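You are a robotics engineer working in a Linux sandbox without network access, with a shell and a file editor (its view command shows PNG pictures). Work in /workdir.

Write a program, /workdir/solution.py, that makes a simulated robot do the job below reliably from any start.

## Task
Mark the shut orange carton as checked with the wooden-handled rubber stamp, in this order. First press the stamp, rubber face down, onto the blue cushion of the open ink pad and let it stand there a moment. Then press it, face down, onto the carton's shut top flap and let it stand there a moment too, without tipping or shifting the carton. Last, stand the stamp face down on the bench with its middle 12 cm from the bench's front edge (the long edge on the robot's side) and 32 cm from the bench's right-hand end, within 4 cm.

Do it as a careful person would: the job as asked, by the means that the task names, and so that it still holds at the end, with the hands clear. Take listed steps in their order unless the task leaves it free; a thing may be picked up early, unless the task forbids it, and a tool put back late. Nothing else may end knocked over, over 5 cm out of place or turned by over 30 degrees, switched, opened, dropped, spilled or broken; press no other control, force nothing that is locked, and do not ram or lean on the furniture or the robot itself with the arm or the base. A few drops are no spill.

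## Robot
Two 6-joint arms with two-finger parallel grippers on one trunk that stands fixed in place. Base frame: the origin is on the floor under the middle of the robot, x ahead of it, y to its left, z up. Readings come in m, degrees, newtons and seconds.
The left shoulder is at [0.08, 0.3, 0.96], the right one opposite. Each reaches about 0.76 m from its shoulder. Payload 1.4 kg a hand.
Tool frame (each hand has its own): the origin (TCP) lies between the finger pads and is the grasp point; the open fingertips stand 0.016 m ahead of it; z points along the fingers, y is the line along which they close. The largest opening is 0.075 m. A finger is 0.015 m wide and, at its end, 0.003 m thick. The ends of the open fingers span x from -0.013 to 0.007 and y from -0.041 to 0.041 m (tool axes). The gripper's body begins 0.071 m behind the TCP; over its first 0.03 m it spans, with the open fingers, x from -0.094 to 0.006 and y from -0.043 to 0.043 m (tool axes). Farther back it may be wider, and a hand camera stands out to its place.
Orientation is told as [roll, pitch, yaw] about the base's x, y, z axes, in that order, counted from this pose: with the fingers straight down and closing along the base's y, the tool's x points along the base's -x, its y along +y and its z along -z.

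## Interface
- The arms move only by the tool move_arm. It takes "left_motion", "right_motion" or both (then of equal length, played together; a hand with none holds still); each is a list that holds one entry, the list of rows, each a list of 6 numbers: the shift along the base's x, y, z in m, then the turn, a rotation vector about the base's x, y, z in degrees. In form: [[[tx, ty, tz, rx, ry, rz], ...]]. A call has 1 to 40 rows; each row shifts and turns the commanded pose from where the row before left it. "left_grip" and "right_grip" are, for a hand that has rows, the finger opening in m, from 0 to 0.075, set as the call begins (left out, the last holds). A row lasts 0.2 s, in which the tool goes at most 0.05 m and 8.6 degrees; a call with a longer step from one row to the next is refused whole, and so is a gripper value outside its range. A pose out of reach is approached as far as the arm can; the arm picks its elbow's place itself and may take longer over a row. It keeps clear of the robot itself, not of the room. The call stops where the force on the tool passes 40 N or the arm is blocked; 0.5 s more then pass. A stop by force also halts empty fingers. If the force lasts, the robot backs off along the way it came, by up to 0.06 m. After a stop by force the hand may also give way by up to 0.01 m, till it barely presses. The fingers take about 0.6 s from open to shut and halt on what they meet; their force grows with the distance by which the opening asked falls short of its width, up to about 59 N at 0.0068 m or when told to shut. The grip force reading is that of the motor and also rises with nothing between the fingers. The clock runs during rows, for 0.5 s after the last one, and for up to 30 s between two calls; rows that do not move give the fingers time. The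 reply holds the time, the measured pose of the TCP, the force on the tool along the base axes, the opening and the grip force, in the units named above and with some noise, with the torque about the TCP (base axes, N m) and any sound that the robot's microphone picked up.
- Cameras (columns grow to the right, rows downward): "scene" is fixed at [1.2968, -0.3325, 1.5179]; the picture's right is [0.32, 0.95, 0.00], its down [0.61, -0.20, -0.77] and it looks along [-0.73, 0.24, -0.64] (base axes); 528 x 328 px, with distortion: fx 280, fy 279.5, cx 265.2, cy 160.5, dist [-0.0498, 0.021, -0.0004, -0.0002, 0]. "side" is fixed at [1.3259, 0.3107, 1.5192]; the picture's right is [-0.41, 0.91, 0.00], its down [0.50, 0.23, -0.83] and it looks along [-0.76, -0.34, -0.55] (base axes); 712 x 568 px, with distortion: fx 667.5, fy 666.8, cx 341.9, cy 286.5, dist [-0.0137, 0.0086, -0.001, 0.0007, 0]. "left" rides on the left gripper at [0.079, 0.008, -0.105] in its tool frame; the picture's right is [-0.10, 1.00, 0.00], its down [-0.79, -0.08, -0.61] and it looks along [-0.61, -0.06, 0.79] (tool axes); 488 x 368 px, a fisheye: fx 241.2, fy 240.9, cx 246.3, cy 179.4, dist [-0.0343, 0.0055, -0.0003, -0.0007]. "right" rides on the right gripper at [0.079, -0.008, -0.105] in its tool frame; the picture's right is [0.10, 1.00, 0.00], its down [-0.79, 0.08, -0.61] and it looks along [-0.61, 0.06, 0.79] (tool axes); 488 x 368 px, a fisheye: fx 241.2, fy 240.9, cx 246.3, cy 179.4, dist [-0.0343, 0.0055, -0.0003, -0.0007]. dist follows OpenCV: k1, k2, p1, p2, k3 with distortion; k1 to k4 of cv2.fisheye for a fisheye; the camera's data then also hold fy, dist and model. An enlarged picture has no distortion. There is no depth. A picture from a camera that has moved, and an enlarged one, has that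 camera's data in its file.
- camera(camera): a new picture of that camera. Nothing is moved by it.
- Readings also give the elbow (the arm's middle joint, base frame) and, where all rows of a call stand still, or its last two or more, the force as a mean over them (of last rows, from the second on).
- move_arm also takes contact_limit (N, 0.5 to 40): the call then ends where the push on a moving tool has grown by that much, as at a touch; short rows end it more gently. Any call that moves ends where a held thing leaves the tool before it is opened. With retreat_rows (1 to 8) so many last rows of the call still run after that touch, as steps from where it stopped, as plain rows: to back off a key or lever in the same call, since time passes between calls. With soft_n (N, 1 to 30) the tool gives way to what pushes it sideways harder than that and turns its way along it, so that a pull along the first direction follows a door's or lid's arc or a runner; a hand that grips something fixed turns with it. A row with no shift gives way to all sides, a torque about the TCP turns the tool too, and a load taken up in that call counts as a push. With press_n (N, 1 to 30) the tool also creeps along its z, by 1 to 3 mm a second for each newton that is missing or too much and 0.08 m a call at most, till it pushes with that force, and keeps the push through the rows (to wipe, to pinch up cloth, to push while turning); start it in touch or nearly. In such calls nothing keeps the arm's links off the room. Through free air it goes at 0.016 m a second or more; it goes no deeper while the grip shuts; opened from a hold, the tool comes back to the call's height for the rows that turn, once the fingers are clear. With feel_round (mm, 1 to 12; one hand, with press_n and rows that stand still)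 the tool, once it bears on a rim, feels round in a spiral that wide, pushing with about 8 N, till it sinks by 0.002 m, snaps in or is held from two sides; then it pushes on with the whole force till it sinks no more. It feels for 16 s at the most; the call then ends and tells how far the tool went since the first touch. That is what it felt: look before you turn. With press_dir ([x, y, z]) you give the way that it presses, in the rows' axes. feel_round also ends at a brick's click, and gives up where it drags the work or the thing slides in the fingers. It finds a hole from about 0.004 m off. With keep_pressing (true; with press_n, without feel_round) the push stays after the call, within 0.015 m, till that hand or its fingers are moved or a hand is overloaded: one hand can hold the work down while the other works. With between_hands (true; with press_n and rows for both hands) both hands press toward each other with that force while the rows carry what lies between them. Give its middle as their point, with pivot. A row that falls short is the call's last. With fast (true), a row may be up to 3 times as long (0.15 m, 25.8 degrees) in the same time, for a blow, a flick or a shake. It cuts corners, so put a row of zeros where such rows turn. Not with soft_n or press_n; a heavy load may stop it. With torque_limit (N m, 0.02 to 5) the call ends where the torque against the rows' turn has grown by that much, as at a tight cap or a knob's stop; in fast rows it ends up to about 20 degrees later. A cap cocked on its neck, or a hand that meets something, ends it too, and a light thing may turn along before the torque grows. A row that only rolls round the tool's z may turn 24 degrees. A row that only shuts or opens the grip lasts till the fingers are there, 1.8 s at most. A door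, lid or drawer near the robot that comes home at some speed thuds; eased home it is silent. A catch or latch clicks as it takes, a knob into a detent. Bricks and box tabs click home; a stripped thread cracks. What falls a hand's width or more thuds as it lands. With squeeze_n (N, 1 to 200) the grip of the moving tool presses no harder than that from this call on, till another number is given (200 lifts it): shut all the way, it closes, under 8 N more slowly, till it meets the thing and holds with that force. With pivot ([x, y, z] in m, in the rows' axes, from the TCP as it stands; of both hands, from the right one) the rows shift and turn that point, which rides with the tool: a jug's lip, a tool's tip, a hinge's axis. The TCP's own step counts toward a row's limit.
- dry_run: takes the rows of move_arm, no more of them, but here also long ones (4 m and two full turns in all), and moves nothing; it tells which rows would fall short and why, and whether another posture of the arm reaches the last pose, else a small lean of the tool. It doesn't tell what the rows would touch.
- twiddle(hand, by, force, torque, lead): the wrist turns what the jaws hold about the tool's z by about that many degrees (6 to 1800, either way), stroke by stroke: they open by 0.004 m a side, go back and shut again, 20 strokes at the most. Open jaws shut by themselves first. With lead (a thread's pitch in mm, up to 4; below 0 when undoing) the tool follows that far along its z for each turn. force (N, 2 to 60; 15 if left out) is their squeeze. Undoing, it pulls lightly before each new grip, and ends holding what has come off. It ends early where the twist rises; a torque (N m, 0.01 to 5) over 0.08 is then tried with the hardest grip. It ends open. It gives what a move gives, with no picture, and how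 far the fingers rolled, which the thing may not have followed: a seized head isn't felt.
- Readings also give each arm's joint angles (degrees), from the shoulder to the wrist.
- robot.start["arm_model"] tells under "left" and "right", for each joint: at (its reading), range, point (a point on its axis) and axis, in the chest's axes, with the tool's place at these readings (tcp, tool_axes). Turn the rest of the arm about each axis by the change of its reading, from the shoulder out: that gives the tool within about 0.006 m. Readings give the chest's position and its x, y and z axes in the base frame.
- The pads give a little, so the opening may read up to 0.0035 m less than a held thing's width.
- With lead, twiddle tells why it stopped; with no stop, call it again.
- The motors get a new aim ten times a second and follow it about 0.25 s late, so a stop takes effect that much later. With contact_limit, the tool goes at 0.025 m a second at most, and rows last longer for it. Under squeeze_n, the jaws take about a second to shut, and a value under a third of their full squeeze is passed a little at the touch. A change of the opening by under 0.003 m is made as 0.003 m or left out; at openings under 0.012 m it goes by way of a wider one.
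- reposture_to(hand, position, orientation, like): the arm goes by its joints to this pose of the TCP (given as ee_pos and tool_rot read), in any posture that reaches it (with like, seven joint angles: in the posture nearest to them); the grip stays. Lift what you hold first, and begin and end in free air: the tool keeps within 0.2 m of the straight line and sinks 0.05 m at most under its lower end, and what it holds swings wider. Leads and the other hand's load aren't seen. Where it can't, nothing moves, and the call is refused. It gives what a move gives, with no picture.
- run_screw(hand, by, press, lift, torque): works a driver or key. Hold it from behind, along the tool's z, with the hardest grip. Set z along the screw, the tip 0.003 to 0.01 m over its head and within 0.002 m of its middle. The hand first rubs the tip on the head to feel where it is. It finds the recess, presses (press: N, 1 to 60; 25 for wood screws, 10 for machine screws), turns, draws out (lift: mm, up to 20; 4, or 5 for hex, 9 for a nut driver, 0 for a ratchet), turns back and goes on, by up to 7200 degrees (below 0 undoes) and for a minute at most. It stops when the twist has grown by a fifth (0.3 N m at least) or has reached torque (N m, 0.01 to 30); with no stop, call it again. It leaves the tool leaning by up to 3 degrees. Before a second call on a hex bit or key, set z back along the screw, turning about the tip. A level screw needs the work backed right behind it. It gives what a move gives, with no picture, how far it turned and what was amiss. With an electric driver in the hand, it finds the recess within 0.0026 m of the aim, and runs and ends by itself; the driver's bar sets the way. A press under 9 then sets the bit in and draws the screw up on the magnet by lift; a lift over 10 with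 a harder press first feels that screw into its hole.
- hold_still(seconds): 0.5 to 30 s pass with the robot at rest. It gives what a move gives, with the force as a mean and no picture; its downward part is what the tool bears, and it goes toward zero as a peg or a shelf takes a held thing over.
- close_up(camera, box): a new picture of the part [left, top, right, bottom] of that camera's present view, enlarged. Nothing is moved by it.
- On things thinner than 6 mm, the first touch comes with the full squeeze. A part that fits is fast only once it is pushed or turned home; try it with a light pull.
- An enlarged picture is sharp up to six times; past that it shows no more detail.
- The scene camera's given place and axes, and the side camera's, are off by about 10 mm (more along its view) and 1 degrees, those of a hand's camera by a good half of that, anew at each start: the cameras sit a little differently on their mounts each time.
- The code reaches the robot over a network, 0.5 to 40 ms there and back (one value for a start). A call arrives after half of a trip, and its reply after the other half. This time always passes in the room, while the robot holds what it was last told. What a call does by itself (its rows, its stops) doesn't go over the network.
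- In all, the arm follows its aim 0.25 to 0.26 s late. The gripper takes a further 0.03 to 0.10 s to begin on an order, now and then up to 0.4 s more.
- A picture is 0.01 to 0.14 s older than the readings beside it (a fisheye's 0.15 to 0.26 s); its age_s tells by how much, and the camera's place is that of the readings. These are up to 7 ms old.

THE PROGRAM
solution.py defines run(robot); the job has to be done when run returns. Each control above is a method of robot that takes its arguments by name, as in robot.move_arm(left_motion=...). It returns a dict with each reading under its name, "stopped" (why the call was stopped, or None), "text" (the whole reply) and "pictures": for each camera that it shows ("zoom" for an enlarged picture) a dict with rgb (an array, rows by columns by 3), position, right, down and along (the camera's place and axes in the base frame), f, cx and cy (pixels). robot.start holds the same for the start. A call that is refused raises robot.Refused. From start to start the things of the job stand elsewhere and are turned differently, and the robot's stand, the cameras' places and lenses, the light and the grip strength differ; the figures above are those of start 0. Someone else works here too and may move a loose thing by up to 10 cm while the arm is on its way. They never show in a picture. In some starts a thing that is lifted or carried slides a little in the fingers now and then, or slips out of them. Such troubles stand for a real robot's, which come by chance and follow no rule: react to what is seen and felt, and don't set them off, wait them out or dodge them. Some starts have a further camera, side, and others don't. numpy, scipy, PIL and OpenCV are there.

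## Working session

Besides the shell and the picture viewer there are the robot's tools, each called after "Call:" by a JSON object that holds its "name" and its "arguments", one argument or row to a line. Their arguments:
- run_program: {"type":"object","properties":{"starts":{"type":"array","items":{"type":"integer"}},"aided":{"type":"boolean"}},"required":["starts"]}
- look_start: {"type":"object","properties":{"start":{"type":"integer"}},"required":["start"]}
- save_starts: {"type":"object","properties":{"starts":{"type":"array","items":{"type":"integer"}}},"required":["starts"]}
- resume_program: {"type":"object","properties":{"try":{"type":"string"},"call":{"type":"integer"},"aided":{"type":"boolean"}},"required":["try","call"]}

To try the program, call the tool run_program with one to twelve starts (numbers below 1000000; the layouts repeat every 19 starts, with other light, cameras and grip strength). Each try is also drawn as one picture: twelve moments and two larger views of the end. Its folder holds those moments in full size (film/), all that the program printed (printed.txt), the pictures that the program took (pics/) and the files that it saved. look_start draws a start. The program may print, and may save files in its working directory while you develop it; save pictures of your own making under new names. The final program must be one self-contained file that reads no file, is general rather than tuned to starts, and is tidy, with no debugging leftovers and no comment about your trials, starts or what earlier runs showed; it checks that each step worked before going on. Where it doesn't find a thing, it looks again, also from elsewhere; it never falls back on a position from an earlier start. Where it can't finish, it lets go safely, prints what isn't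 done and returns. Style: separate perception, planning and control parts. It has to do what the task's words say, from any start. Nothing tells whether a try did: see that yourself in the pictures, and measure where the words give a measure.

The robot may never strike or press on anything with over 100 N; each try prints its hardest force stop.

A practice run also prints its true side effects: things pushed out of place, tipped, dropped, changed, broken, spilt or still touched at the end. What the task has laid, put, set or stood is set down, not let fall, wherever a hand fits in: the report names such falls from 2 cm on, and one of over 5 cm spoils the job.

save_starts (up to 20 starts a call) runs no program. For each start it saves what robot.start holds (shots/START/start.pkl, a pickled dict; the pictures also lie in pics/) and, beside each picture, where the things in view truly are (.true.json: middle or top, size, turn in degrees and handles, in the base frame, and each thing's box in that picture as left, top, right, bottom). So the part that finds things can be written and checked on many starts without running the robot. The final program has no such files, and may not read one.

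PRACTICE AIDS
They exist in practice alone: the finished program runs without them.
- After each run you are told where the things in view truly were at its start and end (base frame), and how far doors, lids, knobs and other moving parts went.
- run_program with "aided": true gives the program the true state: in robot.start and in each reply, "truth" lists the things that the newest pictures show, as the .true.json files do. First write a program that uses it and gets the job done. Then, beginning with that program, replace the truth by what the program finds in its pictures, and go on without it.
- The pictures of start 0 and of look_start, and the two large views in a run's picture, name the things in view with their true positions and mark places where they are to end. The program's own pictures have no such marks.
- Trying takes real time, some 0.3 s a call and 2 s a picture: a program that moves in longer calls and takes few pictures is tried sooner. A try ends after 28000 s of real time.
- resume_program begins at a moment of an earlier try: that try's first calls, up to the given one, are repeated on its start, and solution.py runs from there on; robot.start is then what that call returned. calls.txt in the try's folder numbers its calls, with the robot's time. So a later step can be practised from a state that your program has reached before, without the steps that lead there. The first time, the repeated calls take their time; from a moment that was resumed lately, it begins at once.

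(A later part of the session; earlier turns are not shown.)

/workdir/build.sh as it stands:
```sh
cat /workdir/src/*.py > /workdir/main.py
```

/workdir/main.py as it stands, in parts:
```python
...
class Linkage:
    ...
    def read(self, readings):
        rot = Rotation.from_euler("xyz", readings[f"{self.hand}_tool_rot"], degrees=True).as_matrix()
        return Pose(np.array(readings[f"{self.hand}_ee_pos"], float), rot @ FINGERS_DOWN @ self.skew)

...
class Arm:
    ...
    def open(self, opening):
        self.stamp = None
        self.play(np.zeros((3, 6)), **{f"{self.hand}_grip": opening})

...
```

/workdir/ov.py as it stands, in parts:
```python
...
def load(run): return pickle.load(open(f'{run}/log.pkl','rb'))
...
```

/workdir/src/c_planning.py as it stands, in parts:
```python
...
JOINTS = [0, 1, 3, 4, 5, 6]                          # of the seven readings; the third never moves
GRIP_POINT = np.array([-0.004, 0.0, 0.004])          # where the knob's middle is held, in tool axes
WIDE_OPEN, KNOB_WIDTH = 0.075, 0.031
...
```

```bash
cd /workdir; cat > summ.py <<'E'
import sys,re,pickle,numpy as np
np.set_printoptions(precision=0,suppress=True,linewidth=200)
def T(r):
    t=r.get('truth') or []; return t.get('things',[]) if isinstance(t,dict) else t
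for run in sys.argv[1:]:
    tr=open(run+'/trace.txt').read().split('\n'); D=pickle.load(open(run+'/log.pkl','rb'))
    sc={k:[float(re.search(r' sc ([\d.]+)',l)[1]) for l in tr if 'track '+k in l and ' sc ' in l] for k in ('stamp','ink pad','carton')}
    known={}; first={}; stood=[]; moved=set()
    for n,(name,k,r) in enumerate([('',{},D['start'])]+D['log']):
        if not r.get('pictures'): continue
        for t in T(r):
            key={('rubber stamp','centre'):'s',('ink pad','top'):'p',('fan carton','centre'):'c',('packing bench','top'):'b'}.get((t['name'],'centre' if 'centre' in t else 'top'))
            if key:
                p=np.array(t.get('centre',t.get('top')))
                if key in 'pc' and key in known and np.linalg.norm(known[key]-p)>.0015: moved.add(f'{key}@{n}:{1000*np.linalg.norm(known[key]-p):.0f}')
                known[key]=p
        if n>1 and D['log'][n-2][0]=='hold_still' and 's' in known:
            s=known['s']; ref=known.get('c') if s[2]>.9 else known.get('p') if s[2]>.806 else known['b']+[-.23,0,0]
            stood.append(('C' if s[2]>.9 else 'P' if s[2]>.806 else 'B')+str(1000*(s-ref)[:2]))
    F=[re.search(r'F \[.*, (.*?)\]',l)[1] for l in tr if 'wait F' in l and float(l.split()[-1])<.04]
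    slides=[l.split()[0].strip('[') or l.split()[1] for l in tr if 'track stamp d' in l and False]
    held=[k for k in D['marks'] if k['args']==('held',) and k['seen']]
    jumps=[f"{k['n']}:{1000*np.linalg.norm(k['seen'][0]-k['guess'][0]):.0f}mm/{np.degrees(np.arccos(min(1,(np.trace(k['seen'][1]@k['guess'][1].T)-1)/2))):.0f}" for k in held if np.linalg.norm(k['seen'][0]-k['guess'][0])>.0045]
    print(run[5:],'min sc',[min(v,default=None) for v in sc.values()],'none',sum('NONE' in l for l in tr),'few',sum('few' in l for l in tr),'mount',sum('mount None' in l for l in tr),' '.join(stood),'F',F,'bears',''.join('TF'['bears False' in l] for l in tr if 'bears' in l),'jumps',jumps,sorted(moved),'side' in D['start']['pictures'])
E
python summ.py runs/013_*; cut -c1-200 runs/013_start28/trace.txt | sed -n 3,22p
```

```text
013_start22 min sc [0.66, 1.0, 0.98] none 0 few 0 mount 0 P[2. 1.] C[-3.  0.] B[6. 8.] F ['8.04', '8.16'] bears TTFT jumps [] [] True
013_start24 min sc [0.65, 1.0, 0.81] none 0 few 0 mount 0 P[ 1. -1.] C[-5. -3.] B[-4.  6.] F ['6.39', '7.29'] bears TTFFT jumps [] [] True
013_start25 min sc [0.59, 1.0, 1.0] none 0 few 0 mount 0 P[ 2. -2.] C[ 2. -6.] B[2. 8.] F ['4.94', '6.0'] bears TTT jumps ['35:5mm/4'] [] True
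013_start28 min sc [0.65, 1.0, 0.92] none 0 few 0 mount 0 B[-52. 152.] P[0. 1.] C[1. 2.] B[0. 7.] F ['7.03', '8.79'] bears TTTFT jumps ['37:12mm/8', '87:8mm/6'] [] True
013_start30 min sc [0.6, 1.0, 0.91] none 0 few 0 mount 0 P[ 2. -1.] C[-3.  1.] B[ 3. -3.] F ['5.93', '7.34'] bears TTFT jumps [] [] True
013_start31 min sc [0.72, 1.0, 0.66] none 0 few 0 mount 0 P[-3. -3.] C[0. 2.] B[ 3. -5.] F ['8.02', '7.28'] bears TTFT jumps [] [] True
[ 22  37.4] survey h 0.7573 corner [ 370.4 -317.6] 0.5 {'stamp': (array([470.8, 224.1]), 46, 0), 'ink pad': (array([649.5,  39.1]), 59, 0), 'carton': (array([ 558., -157.]), 91, 0)} [array([ 0.9, -4.3
[ 22  37.4] grasp ('right tilt 55 q [-57.  70.  45.  17.  64. -20.]', 4.3)
[ 24  49.5]   track stamp d [ 5.5 -4.2  6.5] rot [ 0.8 -1.9 -3.4] lean 2.1 sc 0.72 | vs truth [9.  1.5 3.8] yaw -1 truetilt 0 knob [13.  -7.7 66. ]
[ 26  50.9]   track stamp d [ 1.7  0.4 -0. ] rot [ 0.7 -1.9 -0.2] lean 2.1 sc 0.71 | vs truth [8.7 1.1 3.7] yaw -1 truetilt 0 knob [17.1  0.1 62.4]
[ 29  54.4]   track stamp d [ 1.7  2.3 -1.3] rot [ 1.2 -2.7  0.8] lean 2.9 sc 0.69 | vs truth [7.7 2.3 2.3] yaw -0 truetilt 0 knob [-2.9  2.2  3.6]
[ 33  61.5]   shut 0.0301 38.4 knob in tool [-3.2  0.8  4.7]
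[ 35  63.1]   track stamp d [1.9 3.2 1.3] rot [ 2.9 -2.   0.3] lean 1.5 sc 0.66 | vs truth [7.2 3.3 3.3] yaw 0 truetilt 2 knob [-3.6  0.   4.1]
[ 35  63.1] placing ('ink the s', array([64.9,  3.9, 77.1]), 'right tilt 52 q [-29.  70.  39.  20.  94.   7.]', 4.9)
[ 37  68.0]   track stamp d [ 3.3  6.6 -9.3] rot [ 6.8 -4.2 -0.6] lean 4.7 sc 0.71 | vs truth [ 6.3  1.9 -2.1] yaw -1 truetilt 7 knob [3.  0.3 9.5]
[ 37  68.0]   track ink pad d [ 2.  -1.5  2.9] rot [ 1. -1. -0.] lean 1.4 sc 1.0 | vs truth [9.5 3.6 0.3] yaw 0 truetilt None
[ 37  68.0] Setback: the right arm can't reach far enough.
[ 38  70.0] placing ('set the s', array([43.6, 16.3, 75.7]), 'right tilt 45 q [-50.  51.  73.  13.  97.  17.]', 11.6)
[ 41  75.5]   track stamp d [-2.5  2.5 -1.8] rot [ 2.9  2.5 -1.2] lean 3.8 sc 0.67 | vs truth [ 3.4  6.8 -1.4] yaw 1 truetilt 4 knob [ 4.7  0.1 10.5]
[ 48  85.3]   bears True from [434.2 159.8 762.8] lean 0.7 moved [-1.  -1.2 -2.8] [-0.7, 0.4, 4.5]
[ 51  90.8]   wait F [-0.39, -0.53, 0.73] tcp [431.6 156.8 834.3] w 0.0525
[ 52  90.8]   track stamp d [-0.8 -1.5 -0.5] rot [ 1.8  0.2 -0.9] lean 1.8 sc 0.68 | vs truth [5.1 4.7 0.6] yaw -0 truetilt 0 knob [ 7.7 -0.3  8.3]
[ 52  90.8] grasp ('right tilt 60 q [-55.  46.  95. -18.  72. -10.]', 6.4)
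[ 56  98.4]   track stamp d [1.1 0.1 1.2] rot [ 1.5 -2.  -0.7] lean 2.5 sc 0.84 | vs truth [4.9 3.  1.7] yaw -1 truetilt 0 knob [35.7 -0.  43.7]
[ 58 101.3]   track stamp d [4.2 3.6 0.9] rot [ 1.1 -0.9  1.1] lean 1.4 sc 0.74 | vs truth [7.7 5.2 2.6] yaw 0 truetilt 0 knob [11.4  1.1 62.7]
[ 60 104.1]   track stamp d [ 2.1 -0.2 -2.1] rot [ 1.5 -2.  -0.4] lean 2.5 sc 0.69 | vs truth [8.1 3.6 0.4] yaw -0 truetilt 0 knob [-1.3 -2.1  5.1]
```

```bash
cd /workdir; sed -i 's/GRIP_POINT = np.array(\[-0.004, 0.0, 0.004\])   /GRIP_POINT = np.array([-0.0065, 0.0, 0.001])  /' src/c_planning.py; grep -n GRIP_POINT src/c_planning.py | head -1; sh build.sh; python tplan.py 2>&1 | grep -E "pick|set the" | cut -c1-100
```

```text
6:GRIP_POINT = np.array([-0.0065, 0.0, 0.001])         # where the knob's middle is held, in tool axes
   pick left tilt 50 yroll 0 q [ 32.  16. 137.  -2. 133.  51.] 2.9
   pick left tilt 55 yroll 0 q [ -1.  34. 114. -13.  54. -30.] 2.9
   pick right tilt 60 yroll 0 q [-60.  61.  67.   5.  48. -31.] 3.9
   pick left tilt 50 yroll 0 q [ 19.  42.  96.  -1. 119.  28.] 3.2
   pick right tilt 55 yroll 0 q [-65.  40. 105. -19.  74. -12.] 5.4
   pick right tilt 60 yroll 0 q [-35.  48.  96. -23.  98.   5.] 11.7
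   pick left tilt 65 yroll 23 q [ 11.  36. 127. -47.  77. -31.] 6.0
   pick left tilt 55 yroll 0 q [ 22.  26. 128. -18. 127.  32.] 2.9
   pick left tilt 60 yroll 0 q [ 44.  28. 135. -40. 111.  13.] 2.7
   pick right tilt 55 yroll 0 q [-58.  68.  51.  14.  60. -24.] 4.2
   pick left tilt 50 yroll 0 q [ 15.  23. 132. -25.  94.   4.] 2.8
   pick right tilt 55 yroll 0 q [-43.  56.  69.  33.  38. -63.] 5.2
   pick right tilt 55 yroll 0 q [-52.  69.  48.  11.  68. -16.] 5.3
   pick left tilt 55 yroll 0 q [  2.  30. 122. -18.  56. -28.] 2.7
   pick left tilt 55 yroll 0 q [ 18.  32. 118. -10.  50. -37.] 3.1
   pick left tilt 55 yroll 0 q [  4.  23. 137. -35.  85.  -4.] 2.8
   pick left tilt 50 yroll 0 q [  5.  34. 110.   3.  51. -43.] 2.3
   pick left tilt 50 yroll 0 q [  6.  45.  92.  -3.  68. -20.] 2.1
   pick left tilt 50 yroll 0 q [  4.  47.  86.  10.  54. -38.] 2.6
```

Call:
{"name": "run_program", "arguments": {
  "starts": [41,45,48,51,54,55,56,57],
  "aided": true
}}

```text
start 41: the program ran to its end; ended at 202 s after 115 calls; force stops 0; side effects: none; picture: runs/014_start41/film.png
truly, at the start (base frame, m): rubber stamp middle [0.587, 0.186, 0.799], turned -79.0 degrees; ink pad top [0.511, 0.006, 0.774], turned -7.0 degrees; carton flap middle [0.447, -0.11, 0.95], turned to -0.0 degrees (shut 0.0, open 150.0); packing bench top [0.61, 0.05, 0.76], turned -90.0 degrees; fan carton middle [0.45, -0.11, 0.855], turned -90.0 degrees; trim strip middle [0.615, 0.29, 0.801], turned 0.0 degrees; finished hand fan middle [0.626, 0.29, 0.783], turned 0.0 degrees; trim strip middle [0.615, 0.465, 0.801], turned 0.0 degrees; finished hand fan middle [0.626, 0.465, 0.783], turned 0.0 degrees; batch card middle [0.62, -0.12, 0.76], turned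 -90.0 degrees; ink pad middle [0.516, 0.042, 0.768], turned -7.0 degrees; fan head middle [0.714, 0.29, 0.788], turned to 0.0 degrees (shut 0.0, open 80.0); fan impeller middle [0.715, 0.283, 0.788], turned to 0.0 degrees (shut 0.0, open 360.0); fan impeller middle [0.715, 0.458, 0.788], turned to 0.0 degrees (shut 0.0, open 360.0); fan head middle [0.714, 0.465, 0.788], turned to 0.0 degrees (shut 0.0, open 80.0); battery cell middle [0.755, 0.395, 0.792], turned -90.0 degrees
truly, at the end (base frame, m): rubber stamp middle [0.383, 0.06, 0.799], turned -150.0 degrees; ink pad top [0.511, 0.006, 0.774], turned -7.0 degrees; carton flap middle [0.447, -0.11, 0.95], turned to -0.0 degrees (shut 0.0, open 150.0); packing bench top [0.61, 0.05, 0.76], turned -90.0 degrees; fan carton middle [0.45, -0.11, 0.855], turned -90.0 degrees; trim strip middle [0.615, 0.465, 0.801], turned 0.0 degrees
truly, parts that move: carton flap turns from 0 (shut) to 150 (open) degrees: -0 at the start, -0 to -0 on the way, -0 at the end; fan head turns from 0 (shut) to 80 (open) degrees: 0 at the start, 0 to 0 on the way, 0 at the end; fan impeller turns from 0 (shut) to 360 (open) degrees: 0 at the start, 0 to 0 on the way, 0 at the end; fan impeller turns from 0 (shut) to 360 (open) degrees: 0 at the start, 0 to 0 on the way, 0 at the end; fan head turns from 0 (shut) to 80 (open) degrees: 0 at the start, 0 to 0 on the way, 0 at the end; fan impeller turns from 0 (shut) to 360 (open) degrees: 0 at the start, 0 to 0 on the way, 0 at the end; fan head turns from 0 (shut) to 80 (open) degrees: 0 at the start, 0 to 0 on the way, 0 at the end
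[115] The carton is stamped, and the stamp stands at its place.
[115] END t 201.6 cpu 33.8

start 45: the program ran to its end; ended at 461 s after 232 calls; force stops 0; side effects: carton tipped; carton was pushed out of place; picture: runs/014_start45/film.png
truly, at the start (base frame, m): rubber stamp middle [0.485, 0.216, 0.799], turned -101.0 degrees; ink pad top [0.625, 0.012, 0.774], turned 172.0 degrees; carton flap middle [0.497, -0.16, 0.95], turned to -0.0 degrees (shut 0.0, open 150.0); packing bench top [0.66, 0.0, 0.76], turned -90.0 degrees; fan carton middle [0.5, -0.16, 0.855], turned -90.0 degrees; trim strip middle [0.665, 0.24, 0.801], turned 0.0 degrees; trim strip middle [0.665, 0.415, 0.801], turned 0.0 degrees; finished hand fan middle [0.676, 0.24, 0.783], turned 0.0 degrees; finished hand fan middle [0.676, 0.415, 0.783], turned 0.0 degrees; batch card middle [0.67, -0.17, 0.76], turned -90.0 degrees; fan head middle [0.764, 0.24, 0.788], turned to 0.0 degrees (shut 0.0, open 80.0); ink pad middle [0.62, -0.024, 0.768], turned 172.0 degrees; fan impeller middle [0.765, 0.408, 0.788], turned to 0.0 degrees (shut 0.0, open 360.0); fan head middle [0.764, 0.415, 0.788], turned to 0.0 degrees (shut 0.0, open 80.0); battery cell middle [0.805, 0.345, 0.792], turned -90.0 degrees; battery cell middle [0.832, 0.338, 0.792], turned -90.0 degrees
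truly, at the end (base frame, m): rubber stamp middle [0.426, 0.007, 0.799], turned 57.0 degrees; ink pad top [0.625, 0.012, 0.774], turned 172.0 degrees; carton flap middle [0.494, 0.072, 0.794], turned to 0.0 degrees (shut 0.0, open 150.0); packing bench top [0.66, 0.0, 0.76], turned -90.0 degrees
truly, parts that move: carton flap turns from 0 (shut) to 150 (open) degrees: -0 at the start, -0 to -0 on the way, 0 at the end; fan head turns from 0 (shut) to 80 (open) degrees: 0 at the start, 0 to 0 on the way, 0 at the end; fan impeller turns from 0 (shut) to 360 (open) degrees: 0 at the start, 0 to 0 on the way, 0 at the end; fan head turns from 0 (shut) to 80 (open) degrees: 0 at the start, 0 to 0 on the way, 0 at the end; top pedestal drawer slides from 0 (shut) to 455 (open) mm: 0 at the start, 0 to 0 on the way, 0 at the end; fan head turns from 0 (shut) to 80 (open) degrees: 0 at the start, 0 to 0 on the way, 0 at the end
[101] Setback: the stamp isn't where it was.
[138] Setback: the stamp isn't where it was.
[232] The carton is stamped, and the stamp stands at its place.
[232] END t 460.4 cpu 91.3

start 48: the program ran to its end; ended at 203 s after 109 calls; force stops 0; side effects: none; picture: runs/014_start48/film.png
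truly, at the start (base frame, m): rubber stamp middle [0.487, 0.192, 0.799], turned 16.0 degrees; ink pad top [0.546, -0.019, 0.774], turned -68.0 degrees; carton flap middle [0.447, -0.16, 0.95], turned to -0.0 degrees (shut 0.0, open 150.0); packing bench top [0.61, 0.0, 0.76], turned -90.0 degrees; fan carton middle [0.45, -0.16, 0.855], turned -90.0 degrees; trim strip middle [0.615, 0.24, 0.801], turned 0.0 degrees; finished hand fan middle [0.626, 0.24, 0.783], turned 0.0 degrees; trim strip middle [0.615, 0.415, 0.801], turned 0.0 degrees; finished hand fan middle [0.626, 0.415, 0.783], turned 0.0 degrees; batch card middle [0.62, -0.17, 0.76], turned -90.0 degrees; fan head middle [0.714, 0.24, 0.788], turned to 0.0 degrees (shut 0.0, open 80.0); ink pad middle [0.58, -0.006, 0.768], turned -68.0 degrees; fan head middle [0.714, 0.415, 0.788], turned to 0.0 degrees (shut 0.0, open 80.0); battery cell middle [0.755, 0.345, 0.792], turned -90.0 degrees; battery cell middle [0.782, 0.338, 0.792], turned -90.0 degrees; handle shell middle [0.765, 0.425, 0.766], turned -86.0 degrees
truly, at the end (base frame, m): rubber stamp middle [0.383, 0.013, 0.799], turned -39.0 degrees; ink pad top [0.546, -0.02, 0.774], turned -68.0 degrees; carton flap middle [0.449, -0.16, 0.95], turned to -0.0 degrees (shut 0.0, open 150.0); packing bench top [0.61, 0.0, 0.76], turned -90.0 degrees; fan carton middle [0.452, -0.16, 0.855], turned -87.0 degrees; trim strip middle [0.615, 0.415, 0.801], turned 0.0 degrees
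truly, parts that move: carton flap turns from 0 (shut) to 150 (open) degrees: -0 at the start, -0 to -0 on the way, -0 at the end; fan head turns from 0 (shut) to 80 (open) degrees: 0 at the start, 0 to 0 on the way, 0 at the end; fan head turns from 0 (shut) to 80 (open) degrees: 0 at the start, 0 to 0 on the way, 0 at the end; fan head turns from 0 (shut) to 80 (open) degrees: 0 at the start, 0 to 0 on the way, 0 at the end
[109] The carton is stamped, and the stamp stands at its place.
[109] END t 202.6 cpu 36.4

start 51: the program ran to its end; ended at 512 s after 267 calls; force stops 0; side effects: carton tipped; carton was pushed out of place; picture: runs/014_start51/film.png
truly, at the start (base frame, m): rubber stamp middle [0.516, 0.205, 0.799], turned -13.0 degrees; ink pad top [0.67, 0.066, 0.774], turned 8.0 degrees; carton flap middle [0.497, -0.16, 0.95], turned to -0.0 degrees (shut 0.0, open 150.0); packing bench top [0.66, 0.0, 0.76], turned -90.0 degrees; fan carton middle [0.5, -0.16, 0.855], turned -90.0 degrees; trim strip middle [0.665, 0.24, 0.801], turned 0.0 degrees; trim strip middle [0.665, 0.415, 0.801], turned 0.0 degrees; finished hand fan middle [0.676, 0.24, 0.783], turned 0.0 degrees; finished hand fan middle [0.676, 0.415, 0.783], turned 0.0 degrees; batch card middle [0.67, -0.17, 0.76], turned -90.0 degrees; ink pad middle [0.665, 0.102, 0.768], turned 8.0 degrees; fan head middle [0.764, 0.24, 0.788], turned to 0.0 degrees (shut 0.0, open 80.0); fan impeller middle [0.765, 0.233, 0.788], turned to 0.0 degrees (shut 0.0, open 360.0); fan impeller middle [0.765, 0.408, 0.788], turned to 0.0 degrees (shut 0.0, open 360.0); fan head middle [0.764, 0.415, 0.788], turned to 0.0 degrees (shut 0.0, open 80.0); battery cell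 middle [0.805, 0.345, 0.792], turned -90.0 degrees
truly, at the end (base frame, m): rubber stamp middle [0.438, -0.014, 0.799], turned 134.0 degrees; ink pad top [0.67, 0.066, 0.774], turned 8.0 degrees; carton flap middle [0.51, 0.073, 0.794], turned to 0.0 degrees (shut 0.0, open 150.0); packing bench top [0.66, 0.0, 0.76], turned -90.0 degrees
truly, parts that move: carton flap turns from 0 (shut) to 150 (open) degrees: -0 at the start, -0 to -0 on the way, 0 at the end; fan head turns from 0 (shut) to 80 (open) degrees: 0 at the start, 0 to 0 on the way, 0 at the end; fan impeller turns from 0 (shut) to 360 (open) degrees: 0 at the start, 0 to 0 on the way, 0 at the end; fan impeller turns from 0 (shut) to 360 (open) degrees: 0 at the start, 0 to 0 on the way, 0 at the end; fan head turns from 0 (shut) to 80 (open) degrees: 0 at the start, 0 to 0 on the way, 0 at the end; fan impeller turns from 0 (shut) to 360 (open) degrees: 0 at the start, 0 to 0 on the way, 0 at the end; fan head turns from 0 (shut) to 80 (open) degrees: 0 at the start, 0 to 0 on the way, 0 at the end; top pedestal drawer slides from 0 (shut) to 455 (open) mm: 0 at the start, 0 to 0 on the way, 0 at the end
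[135] Once more, as the stamp stands off the middle: stand the stamp at its place on the bench.
[169] Setback: the stamp isn't where it was.
[267] The carton is stamped, and the stamp stands at its place.
[267] END t 512.0 cpu 134.7

start 54: the program ran to its end; ended at 206 s after 107 calls; force stops 0; side effects: none; picture: runs/014_start54/film.png
truly, at the start (base frame, m): rubber stamp middle [0.513, 0.177, 0.799], turned -32.0 degrees; ink pad top [0.516, 0.088, 0.774], turned -172.0 degrees; carton flap middle [0.447, -0.16, 0.95], turned to -0.0 degrees (shut 0.0, open 150.0); packing bench top [0.61, 0.0, 0.76], turned -90.0 degrees; fan carton middle [0.45, -0.16, 0.855], turned -90.0 degrees; trim strip middle [0.615, 0.24, 0.801], turned 0.0 degrees; finished hand fan middle [0.626, 0.24, 0.783], turned 0.0 degrees; trim strip middle [0.615, 0.415, 0.801], turned 0.0 degrees; finished hand fan middle [0.626, 0.415, 0.783], turned 0.0 degrees; ink pad middle [0.521, 0.052, 0.768], turned -172.0 degrees; batch card middle [0.62, -0.17, 0.76], turned -90.0 degrees; fan head middle [0.714, 0.24, 0.788], turned to 0.0 degrees (shut 0.0, open 80.0); fan head middle [0.714, 0.415, 0.788], turned to 0.0 degrees (shut 0.0, open 80.0); battery cell middle [0.755, 0.345, 0.792], turned -90.0 degrees; battery cell middle [0.782, 0.338, 0.792], turned -90.0 degrees; handle shell middle [0.765, 0.425, 0.766], turned -86.0 degrees
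truly, at the end (base frame, m): rubber stamp middle [0.371, 0.013, 0.799], turned -34.0 degrees; ink pad top [0.516, 0.088, 0.774], turned -172.0 degrees; carton flap middle [0.447, -0.16, 0.95], turned to -0.0 degrees (shut 0.0, open 150.0); packing bench top [0.61, 0.0, 0.76], turned -90.0 degrees; fan carton middle [0.45, -0.16, 0.855], turned -90.0 degrees; trim strip middle [0.615, 0.415, 0.801], turned 0.0 degrees
truly, parts that move: carton flap turns from 0 (shut) to 150 (open) degrees: -0 at the start, -0 to -0 on the way, -0 at the end; fan head turns from 0 (shut) to 80 (open) degrees: 0 at the start, 0 to 0 on the way, 0 at the end; fan head turns from 0 (shut) to 80 (open) degrees: 0 at the start, 0 to 0 on the way, 0 at the end; fan head turns from 0 (shut) to 80 (open) degrees: 0 at the start, 0 to 0 on the way, 0 at the end; fan button slides from 0 (shut) to 1 (open) mm: -0 at the start, -0 to -0 on the way, -0 at the end; fan impeller turns from 0 (shut) to 360 (open) degrees: 0 at the start, 0 to 0 on the way, 0 at the end
[107] The carton is stamped, and the stamp stands at its place.
[107] END t 206.2 cpu 48.4

start 55: the program ran to its end; ended at 766 s after 414 calls; force stops 0; side effects: carton tipped; carton was pushed out of place; picture: runs/014_start55/film.png
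truly, at the start (base frame, m): rubber stamp middle [0.612, 0.191, 0.799], turned -164.0 degrees; ink pad top [0.592, 0.045, 0.774], turned -145.0 degrees; carton flap middle [0.447, -0.16, 0.95], turned to -0.0 degrees (shut 0.0, open 150.0); packing bench top [0.61, 0.0, 0.76], turned -90.0 degrees; fan carton middle [0.45, -0.16, 0.855], turned -90.0 degrees; trim strip middle [0.615, 0.24, 0.801], turned 0.0 degrees; trim strip middle [0.615, 0.415, 0.801], turned 0.0 degrees; finished hand fan middle [0.626, 0.24, 0.783], turned 0.0 degrees; finished hand fan middle [0.626, 0.415, 0.783], turned 0.0 degrees; batch card middle [0.62, -0.17, 0.76], turned -90.0 degrees; fan head middle [0.714, 0.24, 0.788], turned to 0.0 degrees (shut 0.0, open 80.0); fan impeller middle [0.715, 0.408, 0.788], turned to 0.0 degrees (shut 0.0, open 360.0); fan head middle [0.714, 0.415, 0.788], turned to 0.0 degrees (shut 0.0, open 80.0); ink pad middle [0.613, 0.015, 0.768], turned -145.0 degrees; battery cell middle [0.755, 0.345, 0.792], turned -90.0 degrees; battery cell middle [0.782, 0.338, 0.792], turned -90.0 degrees
truly, at the end (base frame, m): rubber stamp middle [0.383, 0.007, 0.799], turned -180.0 degrees; ink pad top [0.592, 0.045, 0.774], turned -145.0 degrees; carton flap middle [0.363, -0.499, 0.029], turned to -0.0 degrees (shut 0.0, open 150.0); packing bench top [0.61, 0.0, 0.76], turned -90.0 degrees; trim strip middle [0.615, 0.415, 0.801], turned 0.0 degrees
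truly, parts that move: carton flap turns from 0 (shut) to 150 (open) degrees: -0 at the start, -0 to -0 on the way, -0 at the end; fan head turns from 0 (shut) to 80 (open) degrees: 0 at the start, 0 to 0 on the way, 0 at the end; fan impeller turns from 0 (shut) to 360 (open) degrees: 0 at the start, 0 to 0 on the way, 0 at the end; fan head turns from 0 (shut) to 80 (open) degrees: 0 at the start, 0 to 0 on the way, 0 at the end; fan head turns from 0 (shut) to 80 (open) degrees: 0 at the start, 0 to 0 on the way, 0 at the end; fan impeller turns from 0 (shut) to 360 (open) degrees: 0 at the start, 0 to 0 on the way, 0 at the end; fan impeller turns from 0 (shut) to 360 (open) degrees: 0 at the start, 0 to 0 on the way, 0 at the end; fan button slides from 0 (shut) to 1 (open) mm: -0 at the start, -0 to -0 on the way, -0 at the end
[28] Setback: the stamp isn't where it was.
[108] SOUND heard: thud, thud
[158] Setback: can't see the carton.
[190] Setback: can't see the carton.
[222] Setback: can't see the carton.
[254] Setback: can't see the carton.
[286] Setback: can't see the carton.
[318] Setback: can't see the carton.
[350] Setback: can't see the carton.
[382] Setback: can't see the carton.
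[414] Setback: can't see the carton.
[414] Not done: stand the stamp at its place on the bench.
[414] END t 765.6 cpu 147.0

start 56: the program ran to its end; ended at 785 s after 417 calls; force stops 0; side effects: carton tipped; carton was pushed out of place; picture: runs/014_start56/film.png
truly, at the start (base frame, m): rubber stamp middle [0.595, 0.178, 0.799], turned 75.0 degrees; ink pad top [0.628, -0.027, 0.774], turned 89.0 degrees; carton flap middle [0.447, -0.16, 0.95], turned to -0.0 degrees (shut 0.0, open 150.0); packing bench top [0.61, 0.0, 0.76], turned -90.0 degrees; fan carton middle [0.45, -0.16, 0.855], turned -90.0 degrees; trim strip middle [0.615, 0.24, 0.801], turned 0.0 degrees; finished hand fan middle [0.626, 0.24, 0.783], turned 0.0 degrees; trim strip middle [0.615, 0.415, 0.801], turned 0.0 degrees; finished hand fan middle [0.626, 0.415, 0.783], turned 0.0 degrees; batch card middle [0.62, -0.17, 0.76], turned -90.0 degrees; fan head middle [0.714, 0.24, 0.788], turned to 0.0 degrees (shut 0.0, open 80.0); fan head middle [0.714, 0.415, 0.788], turned to 0.0 degrees (shut 0.0, open 80.0); ink pad middle [0.592, -0.026, 0.768], turned 89.0 degrees; battery cell middle [0.755, 0.345, 0.792], turned -90.0 degrees; battery cell middle [0.782, 0.338, 0.792], turned -90.0 degrees; handle shell middle [0.765, 0.425, 0.766], turned -86.0 degrees
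truly, at the end (base frame, m): rubber stamp middle [0.387, 0.007, 0.799], turned 64.0 degrees; ink pad top [0.628, -0.027, 0.774], turned 89.0 degrees; carton flap middle [0.361, -0.575, 0.034], turned to 0.8 degrees (shut 0.0, open 150.0); packing bench top [0.61, 0.0, 0.76], turned -90.0 degrees; trim strip middle [0.615, 0.415, 0.801], turned 0.0 degrees
truly, parts that move: carton flap turns from 0 (shut) to 150 (open) degrees: -0 at the start, -0 to 0.8 on the way, 0.8 at the end; fan head turns from 0 (shut) to 80 (open) degrees: 0 at the start, 0 to 0 on the way, 0 at the end; fan head turns from 0 (shut) to 80 (open) degrees: 0 at the start, 0 to 0 on the way, 0 at the end; fan head turns from 0 (shut) to 80 (open) degrees: 0 at the start, 0 to 0 on the way, 0 at the end; fan button slides from 0 (shut) to 1 (open) mm: -0 at the start, -0 to -0 on the way, -0 at the end; fan impeller turns from 0 (shut) to 360 (open) degrees: 0 at the start, 0 to 0 on the way, 0 at the end
[78] SOUND heard: thud, thud
[129] Setback: can't see the carton.
[161] Setback: can't see the carton.
[193] Setback: can't see the carton.
[225] Setback: can't see the carton.
[257] Setback: can't see the carton.
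[289] Setback: can't see the carton.
[321] Setback: can't see the carton.
[353] Setback: can't see the carton.
[385] Setback: can't see the carton.
[417] Setback: can't see the carton.
[417] Not done: stand the stamp at its place on the bench.
[417] END t 784.6 cpu 165.6

start 57: the program ran to its end; ended at 197 s after 111 calls; force stops 0; side effects: none; picture: runs/014_start57/film.png
truly, at the start (base frame, m): rubber stamp middle [0.396, 0.196, 0.799], turned 32.0 degrees; ink pad top [0.606, 0.03, 0.774], turned -74.0 degrees; carton flap middle [0.447, -0.11, 0.95], turned to -0.0 degrees (shut 0.0, open 150.0); packing bench top [0.61, 0.05, 0.76], turned -90.0 degrees; fan carton middle [0.45, -0.11, 0.855], turned -90.0 degrees; trim strip middle [0.615, 0.29, 0.801], turned 0.0 degrees; finished hand fan middle [0.626, 0.29, 0.783], turned 0.0 degrees; trim strip middle [0.615, 0.465, 0.801], turned 0.0 degrees; finished hand fan middle [0.626, 0.465, 0.783], turned 0.0 degrees; batch card middle [0.62, -0.12, 0.76], turned -90.0 degrees; fan head middle [0.714, 0.29, 0.788], turned to 0.0 degrees (shut 0.0, open 80.0); fan impeller middle [0.715, 0.283, 0.788], turned to 0.0 degrees (shut 0.0, open 360.0); fan impeller middle [0.715, 0.458, 0.788], turned to 0.0 degrees (shut 0.0, open 360.0); fan head middle [0.714, 0.465, 0.788], turned to 0.0 degrees (shut 0.0, open 80.0); ink pad middle [0.641, 0.04, 0.768], turned -74.0 degrees; battery cell middle [0.755, 0.395, 0.792], turned -90.0 degrees
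truly, at the end (base frame, m): rubber stamp middle [0.376, 0.059, 0.799], turned -65.0 degrees; ink pad top [0.606, 0.03, 0.774], turned -74.0 degrees; carton flap middle [0.447, -0.11, 0.95], turned to -0.0 degrees (shut 0.0, open 150.0); packing bench top [0.61, 0.05, 0.76], turned -90.0 degrees; fan carton middle [0.45, -0.11, 0.855], turned -90.0 degrees; trim strip middle [0.615, 0.465, 0.801], turned 0.0 degrees
truly, parts that move: carton flap turns from 0 (shut) to 150 (open) degrees: -0 at the start, -0 to -0 on the way, -0 at the end; fan head turns from 0 (shut) to 80 (open) degrees: 0 at the start, 0 to 0 on the way, 0 at the end; fan impeller turns from 0 (shut) to 360 (open) degrees: 0 at the start, 0 to 0 on the way, 0 at the end; fan impeller turns from 0 (shut) to 360 (open) degrees: 0 at the start, 0 to 0 on the way, 0 at the end; fan head turns from 0 (shut) to 80 (open) degrees: 0 at the start, 0 to 0 on the way, 0 at the end; fan impeller turns from 0 (shut) to 360 (open) degrees: 0 at the start, 0 to 0 on the way, 0 at the end; fan head turns from 0 (shut) to 80 (open) degrees: 0 at the start, 0 to 0 on the way, 0 at the end; top pedestal drawer slides from 0 (shut) to 455 (open) mm: 0 at the start, 0 to 0 on the way, 0 at the end
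[111] The carton is stamped, and the stamp stands at its place.
[111] END t 196.9 cpu 31.0
```

```bash
cd /workdir; python summ.py runs/014_*; for s in 56 45; do echo == $s; cut -c1-190 runs/014_start$s/trace.txt | grep -v few | sed -n 4,36p | grep -v "ink pad"; done
```

```text
014_start41 min sc [0.67, 1.0, 0.79] none 0 few 0 mount 0 P[2. 0.] C[-1. -2.] B[ 3. 10.] F ['8.55', '6.6'] bears FTTFT jumps [] [] True
014_start45 min sc [0.64, 1.0, 0.88] none 2 few 6 mount 0 P[0. 0.] C[-2. -3.] P[-177.  -43.] B[-4.  7.] F ['7.24', '6.75'] bears TTTT jumps ['86:29mm/29', '90:6mm/4'] ['c@86:150'] True
014_start48 min sc [0.71, 1.0, 0.9] none 0 few 0 mount 0 P[0. 0.] C[5. 1.] B[ 3. 13.] F ['8.0', '5.47'] bears TTFT jumps ['81:42mm/38', '83:8mm/5'] ['c@81:2'] True
014_start51 min sc [0.53, 1.0, 0.88] none 1 few 4 mount 0 P[-2.  1.] B[ 89. 168.] C[1. 1.] P[-207.  -91.] P[-224.  -74.] B[  8. -14.] F ['6.13', '4.06'] bears TFFTTTTT jumps ['116:26mm/28', '120:10mm/6', '145:10mm/10', '149:8mm/8', '153:7mm/6'] ['c@116:148', 'c@211:10', 'c@232:2', 'c@237:8'] True
014_start54 min sc [0.58, 1.0, 0.88] none 0 few 0 mount 0 P[-3.  3.] C[-2.  1.] B[-9. 13.] F ['8.4', '8.99'] bears TTFT jumps [] [] True
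014_start55 min sc [0.56, 1.0, 0.57] none 1 few 18 mount 0 P[1. 2.] C[3. 0.] B[3. 7.] F ['8.1', '9.32'] bears TTFT jumps ['59:7mm/5', '110:28mm/23', '112:6mm/2'] [] True
014_start56 min sc [0.58, 1.0, 0.93] none 0 few 20 mount 0 P[ 1. -1.] C[-1. -1.] B[7. 7.] F ['6.78', '5.07'] bears TTFT jumps ['80:34mm/32'] [] True
014_start57 min sc [0.63, 1.0, 0.65] none 0 few 0 mount 0 P[-4.  0.] C[0. 0.] B[-4.  9.] F ['8.66', '5.48'] bears TTFT jumps [] [] True
== 56
[ 22  37.2] grasp ('left tilt 50 q [  5.  45.  91.   2.  58. -31.]', 2.6)
[ 24  54.3]   track stamp d [ 1.8 -3.9  3.4] rot [-0.9 -3.6 -0.5] lean 3.7 sc 0.67 | vs truth [ 4.7 -1.7  3.8] yaw 1 truetilt 0 knob [29.8 -7.4 43.4]
[ 26  56.4]   track stamp d [4.1 1.  2.4] rot [ 0.1 -1.2  0.1] lean 1.2 sc 0.62 | vs truth [ 6.5 -0.4  6.1] yaw 1 truetilt 0 knob [ 3.9  3.5 58.8]
[ 29  60.4]   track stamp d [-1.  -4.  -1.8] rot [-0.1 -1.6 -0.7] lean 1.6 sc 0.58 | vs truth [ 3.9 -4.3  4.3] yaw 0 truetilt 0 knob [-4.2 -5.1  2.6]
[ 32  69.0]   shut 0.0294 35.8 knob in tool [-7.9 -2.1  0.8]
[ 34  70.5]   track stamp d [0.9 0.3 1.6] rot [ 0.4 -1.4  0.3] lean 0.5 sc 0.63 | vs truth [ 4.7 -2.9  6.2] yaw -0 truetilt 1 knob [-7.9 -0.5 -0.6]
[ 34  70.5] placing ('ink the s', array([63.4, -2.7, 77.4]), 'left tilt 49 q [29. 63. 54. 13. 86. -2.]', 2.3)
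[ 36  74.7]   track stamp d [ 0.   0.4 -0.2] rot [-0.5 -1.3 -0.7] lean 1.4 sc 0.63 | vs truth [ 3.4 -3.8  4.2] yaw -1 truetilt 0 knob [-6.7 -0.4 -1.7]
[ 38  77.2]   track stamp d [-0.3  0.2 -0. ] rot [-0.2  0.4 -0.5] lean 0.4 sc 0.61 | vs truth [ 3.5 -3.5  5. ] yaw -1 truetilt 2 knob [-6.6 -0.  -1.8]
[ 44  89.0]   bears True from [631.6 -30.7 780.3] lean 0.4 moved [-0.6 -0.3 -2.6] [5.1, -2.6, 4.2]
[ 46  93.2]   wait F [-1.48, 0.91, 6.78] tcp [628.1 -28.9 832. ] w 0.0294
[ 49  99.4]   wait F [-2.1, 1.1, 0.62] tcp [629.3 -28.4 835.1] w 0.0522
[ 50  99.4]   track stamp d [ 3.  -1.3 -0.5] rot [-0.3 -2.1 -0.8] lean 2.1 sc 0.59 | vs truth [ 3.8 -3.1  4.2] yaw -2 truetilt 0 knob [-6.6 -1.2 -1.1]
[ 50  99.4] grasp ('left tilt 47 q [30. 64. 49. 18. 88. -0.]', 2.1)
[ 55 109.5]   shut 0.0301 36.2 knob in tool [-4.5 -0.1  3.3]
[ 57 111.0]   track stamp d [ 0.4 -1.   0.1] rot [-0.5  0.5  0.1] lean 1.9 sc 0.64 | vs truth [ 4.7 -2.6  6.2] yaw -2 truetilt 2 knob [-5.7  0.1  3.7]
[ 57 111.0] placing ('stamp the', array([ 45.4, -16.1,  95. ]), 'left tilt 47 q [50. 44. 47. 41. 92.  3.]', 2.0)
[ 59 117.2]   track stamp d [-0.1  0.6  0.2] rot [ 1.2 -0.6  1.9] lean 1.5 sc 0.63 | vs truth [ 2.  -6.9  4.6] yaw 0 truetilt 1 knob [-5.8 -0.9  3.6]
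[ 59 117.2]   track carton d [ 0.3 -8.9  4.8] rot [-0.4 -1.2  3.7] lean 1.3 sc 0.93 | vs truth [  6.4 -10.8   5.2] yaw -86 truetilt 0
[ 61 121.4]   track stamp d [ 0.4 -1.2 -0.1] rot [0.1 0.6 0.6] lean 1.0 sc 0.6 | vs truth [ 3.  -8.6  5.3] yaw 1 truetilt 0 knob [-6.8 -1.1  4.9]
[ 61 121.4]   track carton d [-1.3  2.2  0.6] rot [-1.1 -0.3 -1.1] lean 1.2 sc 0.93 | vs truth [ 3.5 -9.7  5.9] yaw -87 truetilt 0
[ 67 132.7]   bears True from [ 453.8 -167.7  958.5] lean 0.2 moved [-1.   0.7 -2.6] [3.4, -4.6, 7.1]
[ 69 137.1]   wait F [-3.51, 3.41, 5.07] tcp [ 447.8 -160.4 1014.8] w 0.0301
[ 72 143.3]   wait F [1.61, -2.24, 1.66] tcp [ 447.7 -160.6 1015.1] w 0.0522
[ 73 143.3]   track stamp d [-2.1  2.7  0.1] rot [0.2 0.2 1.8] lean 0.3 sc 0.7 | vs truth [ 2.  -4.2  5.2] yaw 3 truetilt 0 knob [-7.2 -1.   1.1]
[ 73 143.3] grasp ('left tilt 48 q [50. 45. 44. 42. 89.  2.]', 0.3)
[ 75 148.8]   shut 0.0301 35.8 knob in tool [-7.5 -0.9  1.3]
[ 77 151.6]   track stamp d [ 1.2 -3.3  0.1] rot [-4.4 -3.2 -1.9] lean 0.8 sc 0.64 | vs truth [ 0.7 -3.6  3.5] yaw 1 truetilt 0 knob [-5.5 -0.8 -1. ]
[ 77 151.6] placing ('stand the', array([38.8, -0. , 76. ]), 'left tilt 42 q [ 38.  25. 121.  -8.  75. -14.]', 0.3)
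[ 78 158.1] SOUND heard: thud, thud
[ 80 159.4]   track stamp d [ 17.3 -27.2   9.1] rot [-27.5 -16.7   2.5] lean 32.1 sc 0.61 | vs truth [-0.4 -6.5  3.9] yaw 2 truetilt 29 knob [-4.5 -0.8 -1.3]
== 45
[ 22  37.6] grasp ('left tilt 60 q [ 22.  28. 127. -20. 128.  30.]', 3.3)
[ 24  53.5]   track stamp d [-2.3  2.9 -3.9] rot [ 2.6 -1.   0.8] lean 2.8 sc 0.88 | vs truth [ 4.5  5.8 -7. ] yaw 1 truetilt 0 knob [ 63.4 -28.8  53.7]
[ 26  55.7]   track stamp d [4.1 2.8 3.3] rot [ 2.2 -0.3 -1.5] lean 2.2 sc 0.75 | vs truth [ 8.   6.  -3.8] yaw -1 truetilt 0 knob [ 9.8 -0.8 59.5]
[ 28  58.4]   track stamp d [-1.1  0.8 -2.2] rot [ 1.9  0.5 -0.2] lean 1.9 sc 0.71 | vs truth [ 7.1  4.6 -6. ] yaw -1 truetilt 0 knob [-3.9 -2.   1.5]
[ 33  66.9]   shut 0.0294 34.6 knob in tool [-9.6 -1.5  0.8]
[ 35  68.5]   track stamp d [-0.8  0.1  0.6] rot [ 1.1 -0.  -0.1] lean 1.9 sc 0.74 | vs truth [ 7.4  3.7 -4.7] yaw -2 truetilt 1 knob [-9.8 -0.6 -0.2]
[ 35  68.5] placing ('ink the s', array([63.4,  1.5, 77.1]), 'left tilt 59 q [ 19.  63.  56.  14.  55. -29.]', 2.8)
[ 37  75.8]   track stamp d [-0.   0.7  0.1] rot [ 0.8  0.2 -0.7] lean 11.2 sc 0.77 | vs truth [ 5.6 -5.5 -6.6] yaw -2 truetilt 9 knob [-9.9 -0.7  0.1]
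[ 39  78.7]   track stamp d [ 0.1 -0.3  0.1] rot [-0.5 -0.2  0.4] lean 0.4 sc 0.78 | vs truth [ 9.3 -4.6 -5.9] yaw -1 truetilt 2 knob [-9.9 -0.7 -0.1]
[ 45  86.8]   bears True from [633.8   4.7 770.1] lean 0.2 moved [-1.5  2.4 -2.9] [-1.9, 0.4, 4.0]
[ 47  91.3]   wait F [-2.82, 0.42, 7.24] tcp [630.3  11.8 819.8] w 0.0294
[ 50  97.5]   wait F [3.09, -0.98, 0.01] tcp [630.1  11.7 820. ] w 0.0524
[ 51  97.5]   track stamp d [-0.6  2.4  0. ] rot [ 0.8  1.7 -0.9] lean 1.9 sc 0.79 | vs truth [ 7.8 -5.6 -5.8] yaw -3 truetilt 0 knob [-12.6  -0.    0.2]
[ 51  97.5] grasp ('left tilt 59 q [ 20.  64.  55.  14.  56. -27.]', 2.3)
[ 56 106.7]   shut 0.0294 34.8 knob in tool [-13.    2.8   0.4]
[ 58 108.2]   track stamp d [-1.6 -0.7  0.5] rot [0.5 1.4 0.8] lean 3.2 sc 0.77 | vs truth [ 7.8 -6.7 -5.1] yaw -3 truetilt 2 knob [-13.6  -0.7   0.8]
[ 58 108.2] placing ('stamp the', array([ 50.8, -15.9,  94.7]), 'left tilt 60 q [45. 46. 52. 27. 88. -1.]', 2.6)
[ 60 113.7]   track stamp d [-0.1  0.1 -0. ] rot [ 0.3  0.1 -0.1] lean 1.4 sc 0.78 | vs truth [ 9.5 -1.  -5.6] yaw -2 truetilt 0 knob [-13.7  -0.8   1. ]
[ 60 113.7]   track carton d [ 4.4 -8.4 -1.8] rot [-1.8 -0.5  2.2] lean 1.9 sc 0.92 | vs truth [ 13.3 -10.6  -4.8] yaw -87 truetilt 0
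[ 62 117.8]   track stamp d [-0.1  0.1  0. ] rot [ 0.2  0.2 -0.3] lean 1.1 sc 0.77 | vs truth [10.6 -2.1 -3. ] yaw -2 truetilt 0 knob [-13.8  -0.8   1.2]
[ 62 117.8]   track carton d [-2.   4.6  2.9] rot [0.7 0.4 0.4] lean 0.8 sc 0.88 | vs truth [ 9.7 -2.  -1.9] yaw -86 truetilt 0
[ 69 127.5]   bears True from [ 510.5 -163.8  949.5] lean 0.1 moved [-0.8  1.2 -2.6] [-3.8, 3.6, 2.6]
[ 71 131.8]   wait F [0.65, -0.8, 6.75] tcp [ 504.6 -157.4  997.2] w 0.0294
[ 74 138.0]   wait F [-0.92, 1.01, -0.19] tcp [ 503.8 -157.9  998.3] w 0.0524
[ 75 138.0]   track stamp d [-1.2  1.4 -0. ] rot [0.7 0.8 0.1] lean 1.1 sc 0.81 | vs truth [10.6 -0.7 -3.6] yaw -2 truetilt 0 knob [-14.8  -0.8   0.5]
[ 75 138.0] grasp ('left tilt 59 q [46. 50. 44. 31. 88. -0.]', 0.5)
[ 79 145.7]   shut 0.0294 34.5 knob in tool [-7.   1.   0.3]
[ 81 148.4]   track stamp d [-0.8  0.   0.5] rot [ 0.7  0.5 -0.3] lean 5.1 sc 0.76 | vs truth [11.3 -1.4 -2.1] yaw -2 truetilt 4 knob [-7.7 -0.7  0.7]
[ 81 148.4] placing ('stand the', array([43.9,  0.2, 75.7]), 'left tilt 60 q [ 34.  31. 126. -31.  74. -10.]', 0.7)
[ 86 159.7]   track stamp d [ 17.  -21.2  10.7] rot [-23.  -17.6   1. ] lean 35.5 sc 0.74 | vs truth [10.7 -1.1 -9.7] yaw -0 truetilt 36 knob [-6.5 -0.5 -0.9]
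[ 90 168.4]   track stamp d [-1.7 -0.5 -5.6] rot [-0.3  1.7  3.4] lean 10.0 sc 0.64 | vs truth [  7.3  -0.2 -14.9] yaw 3 truetilt 4 knob [-3.  -1.   3.4]
```

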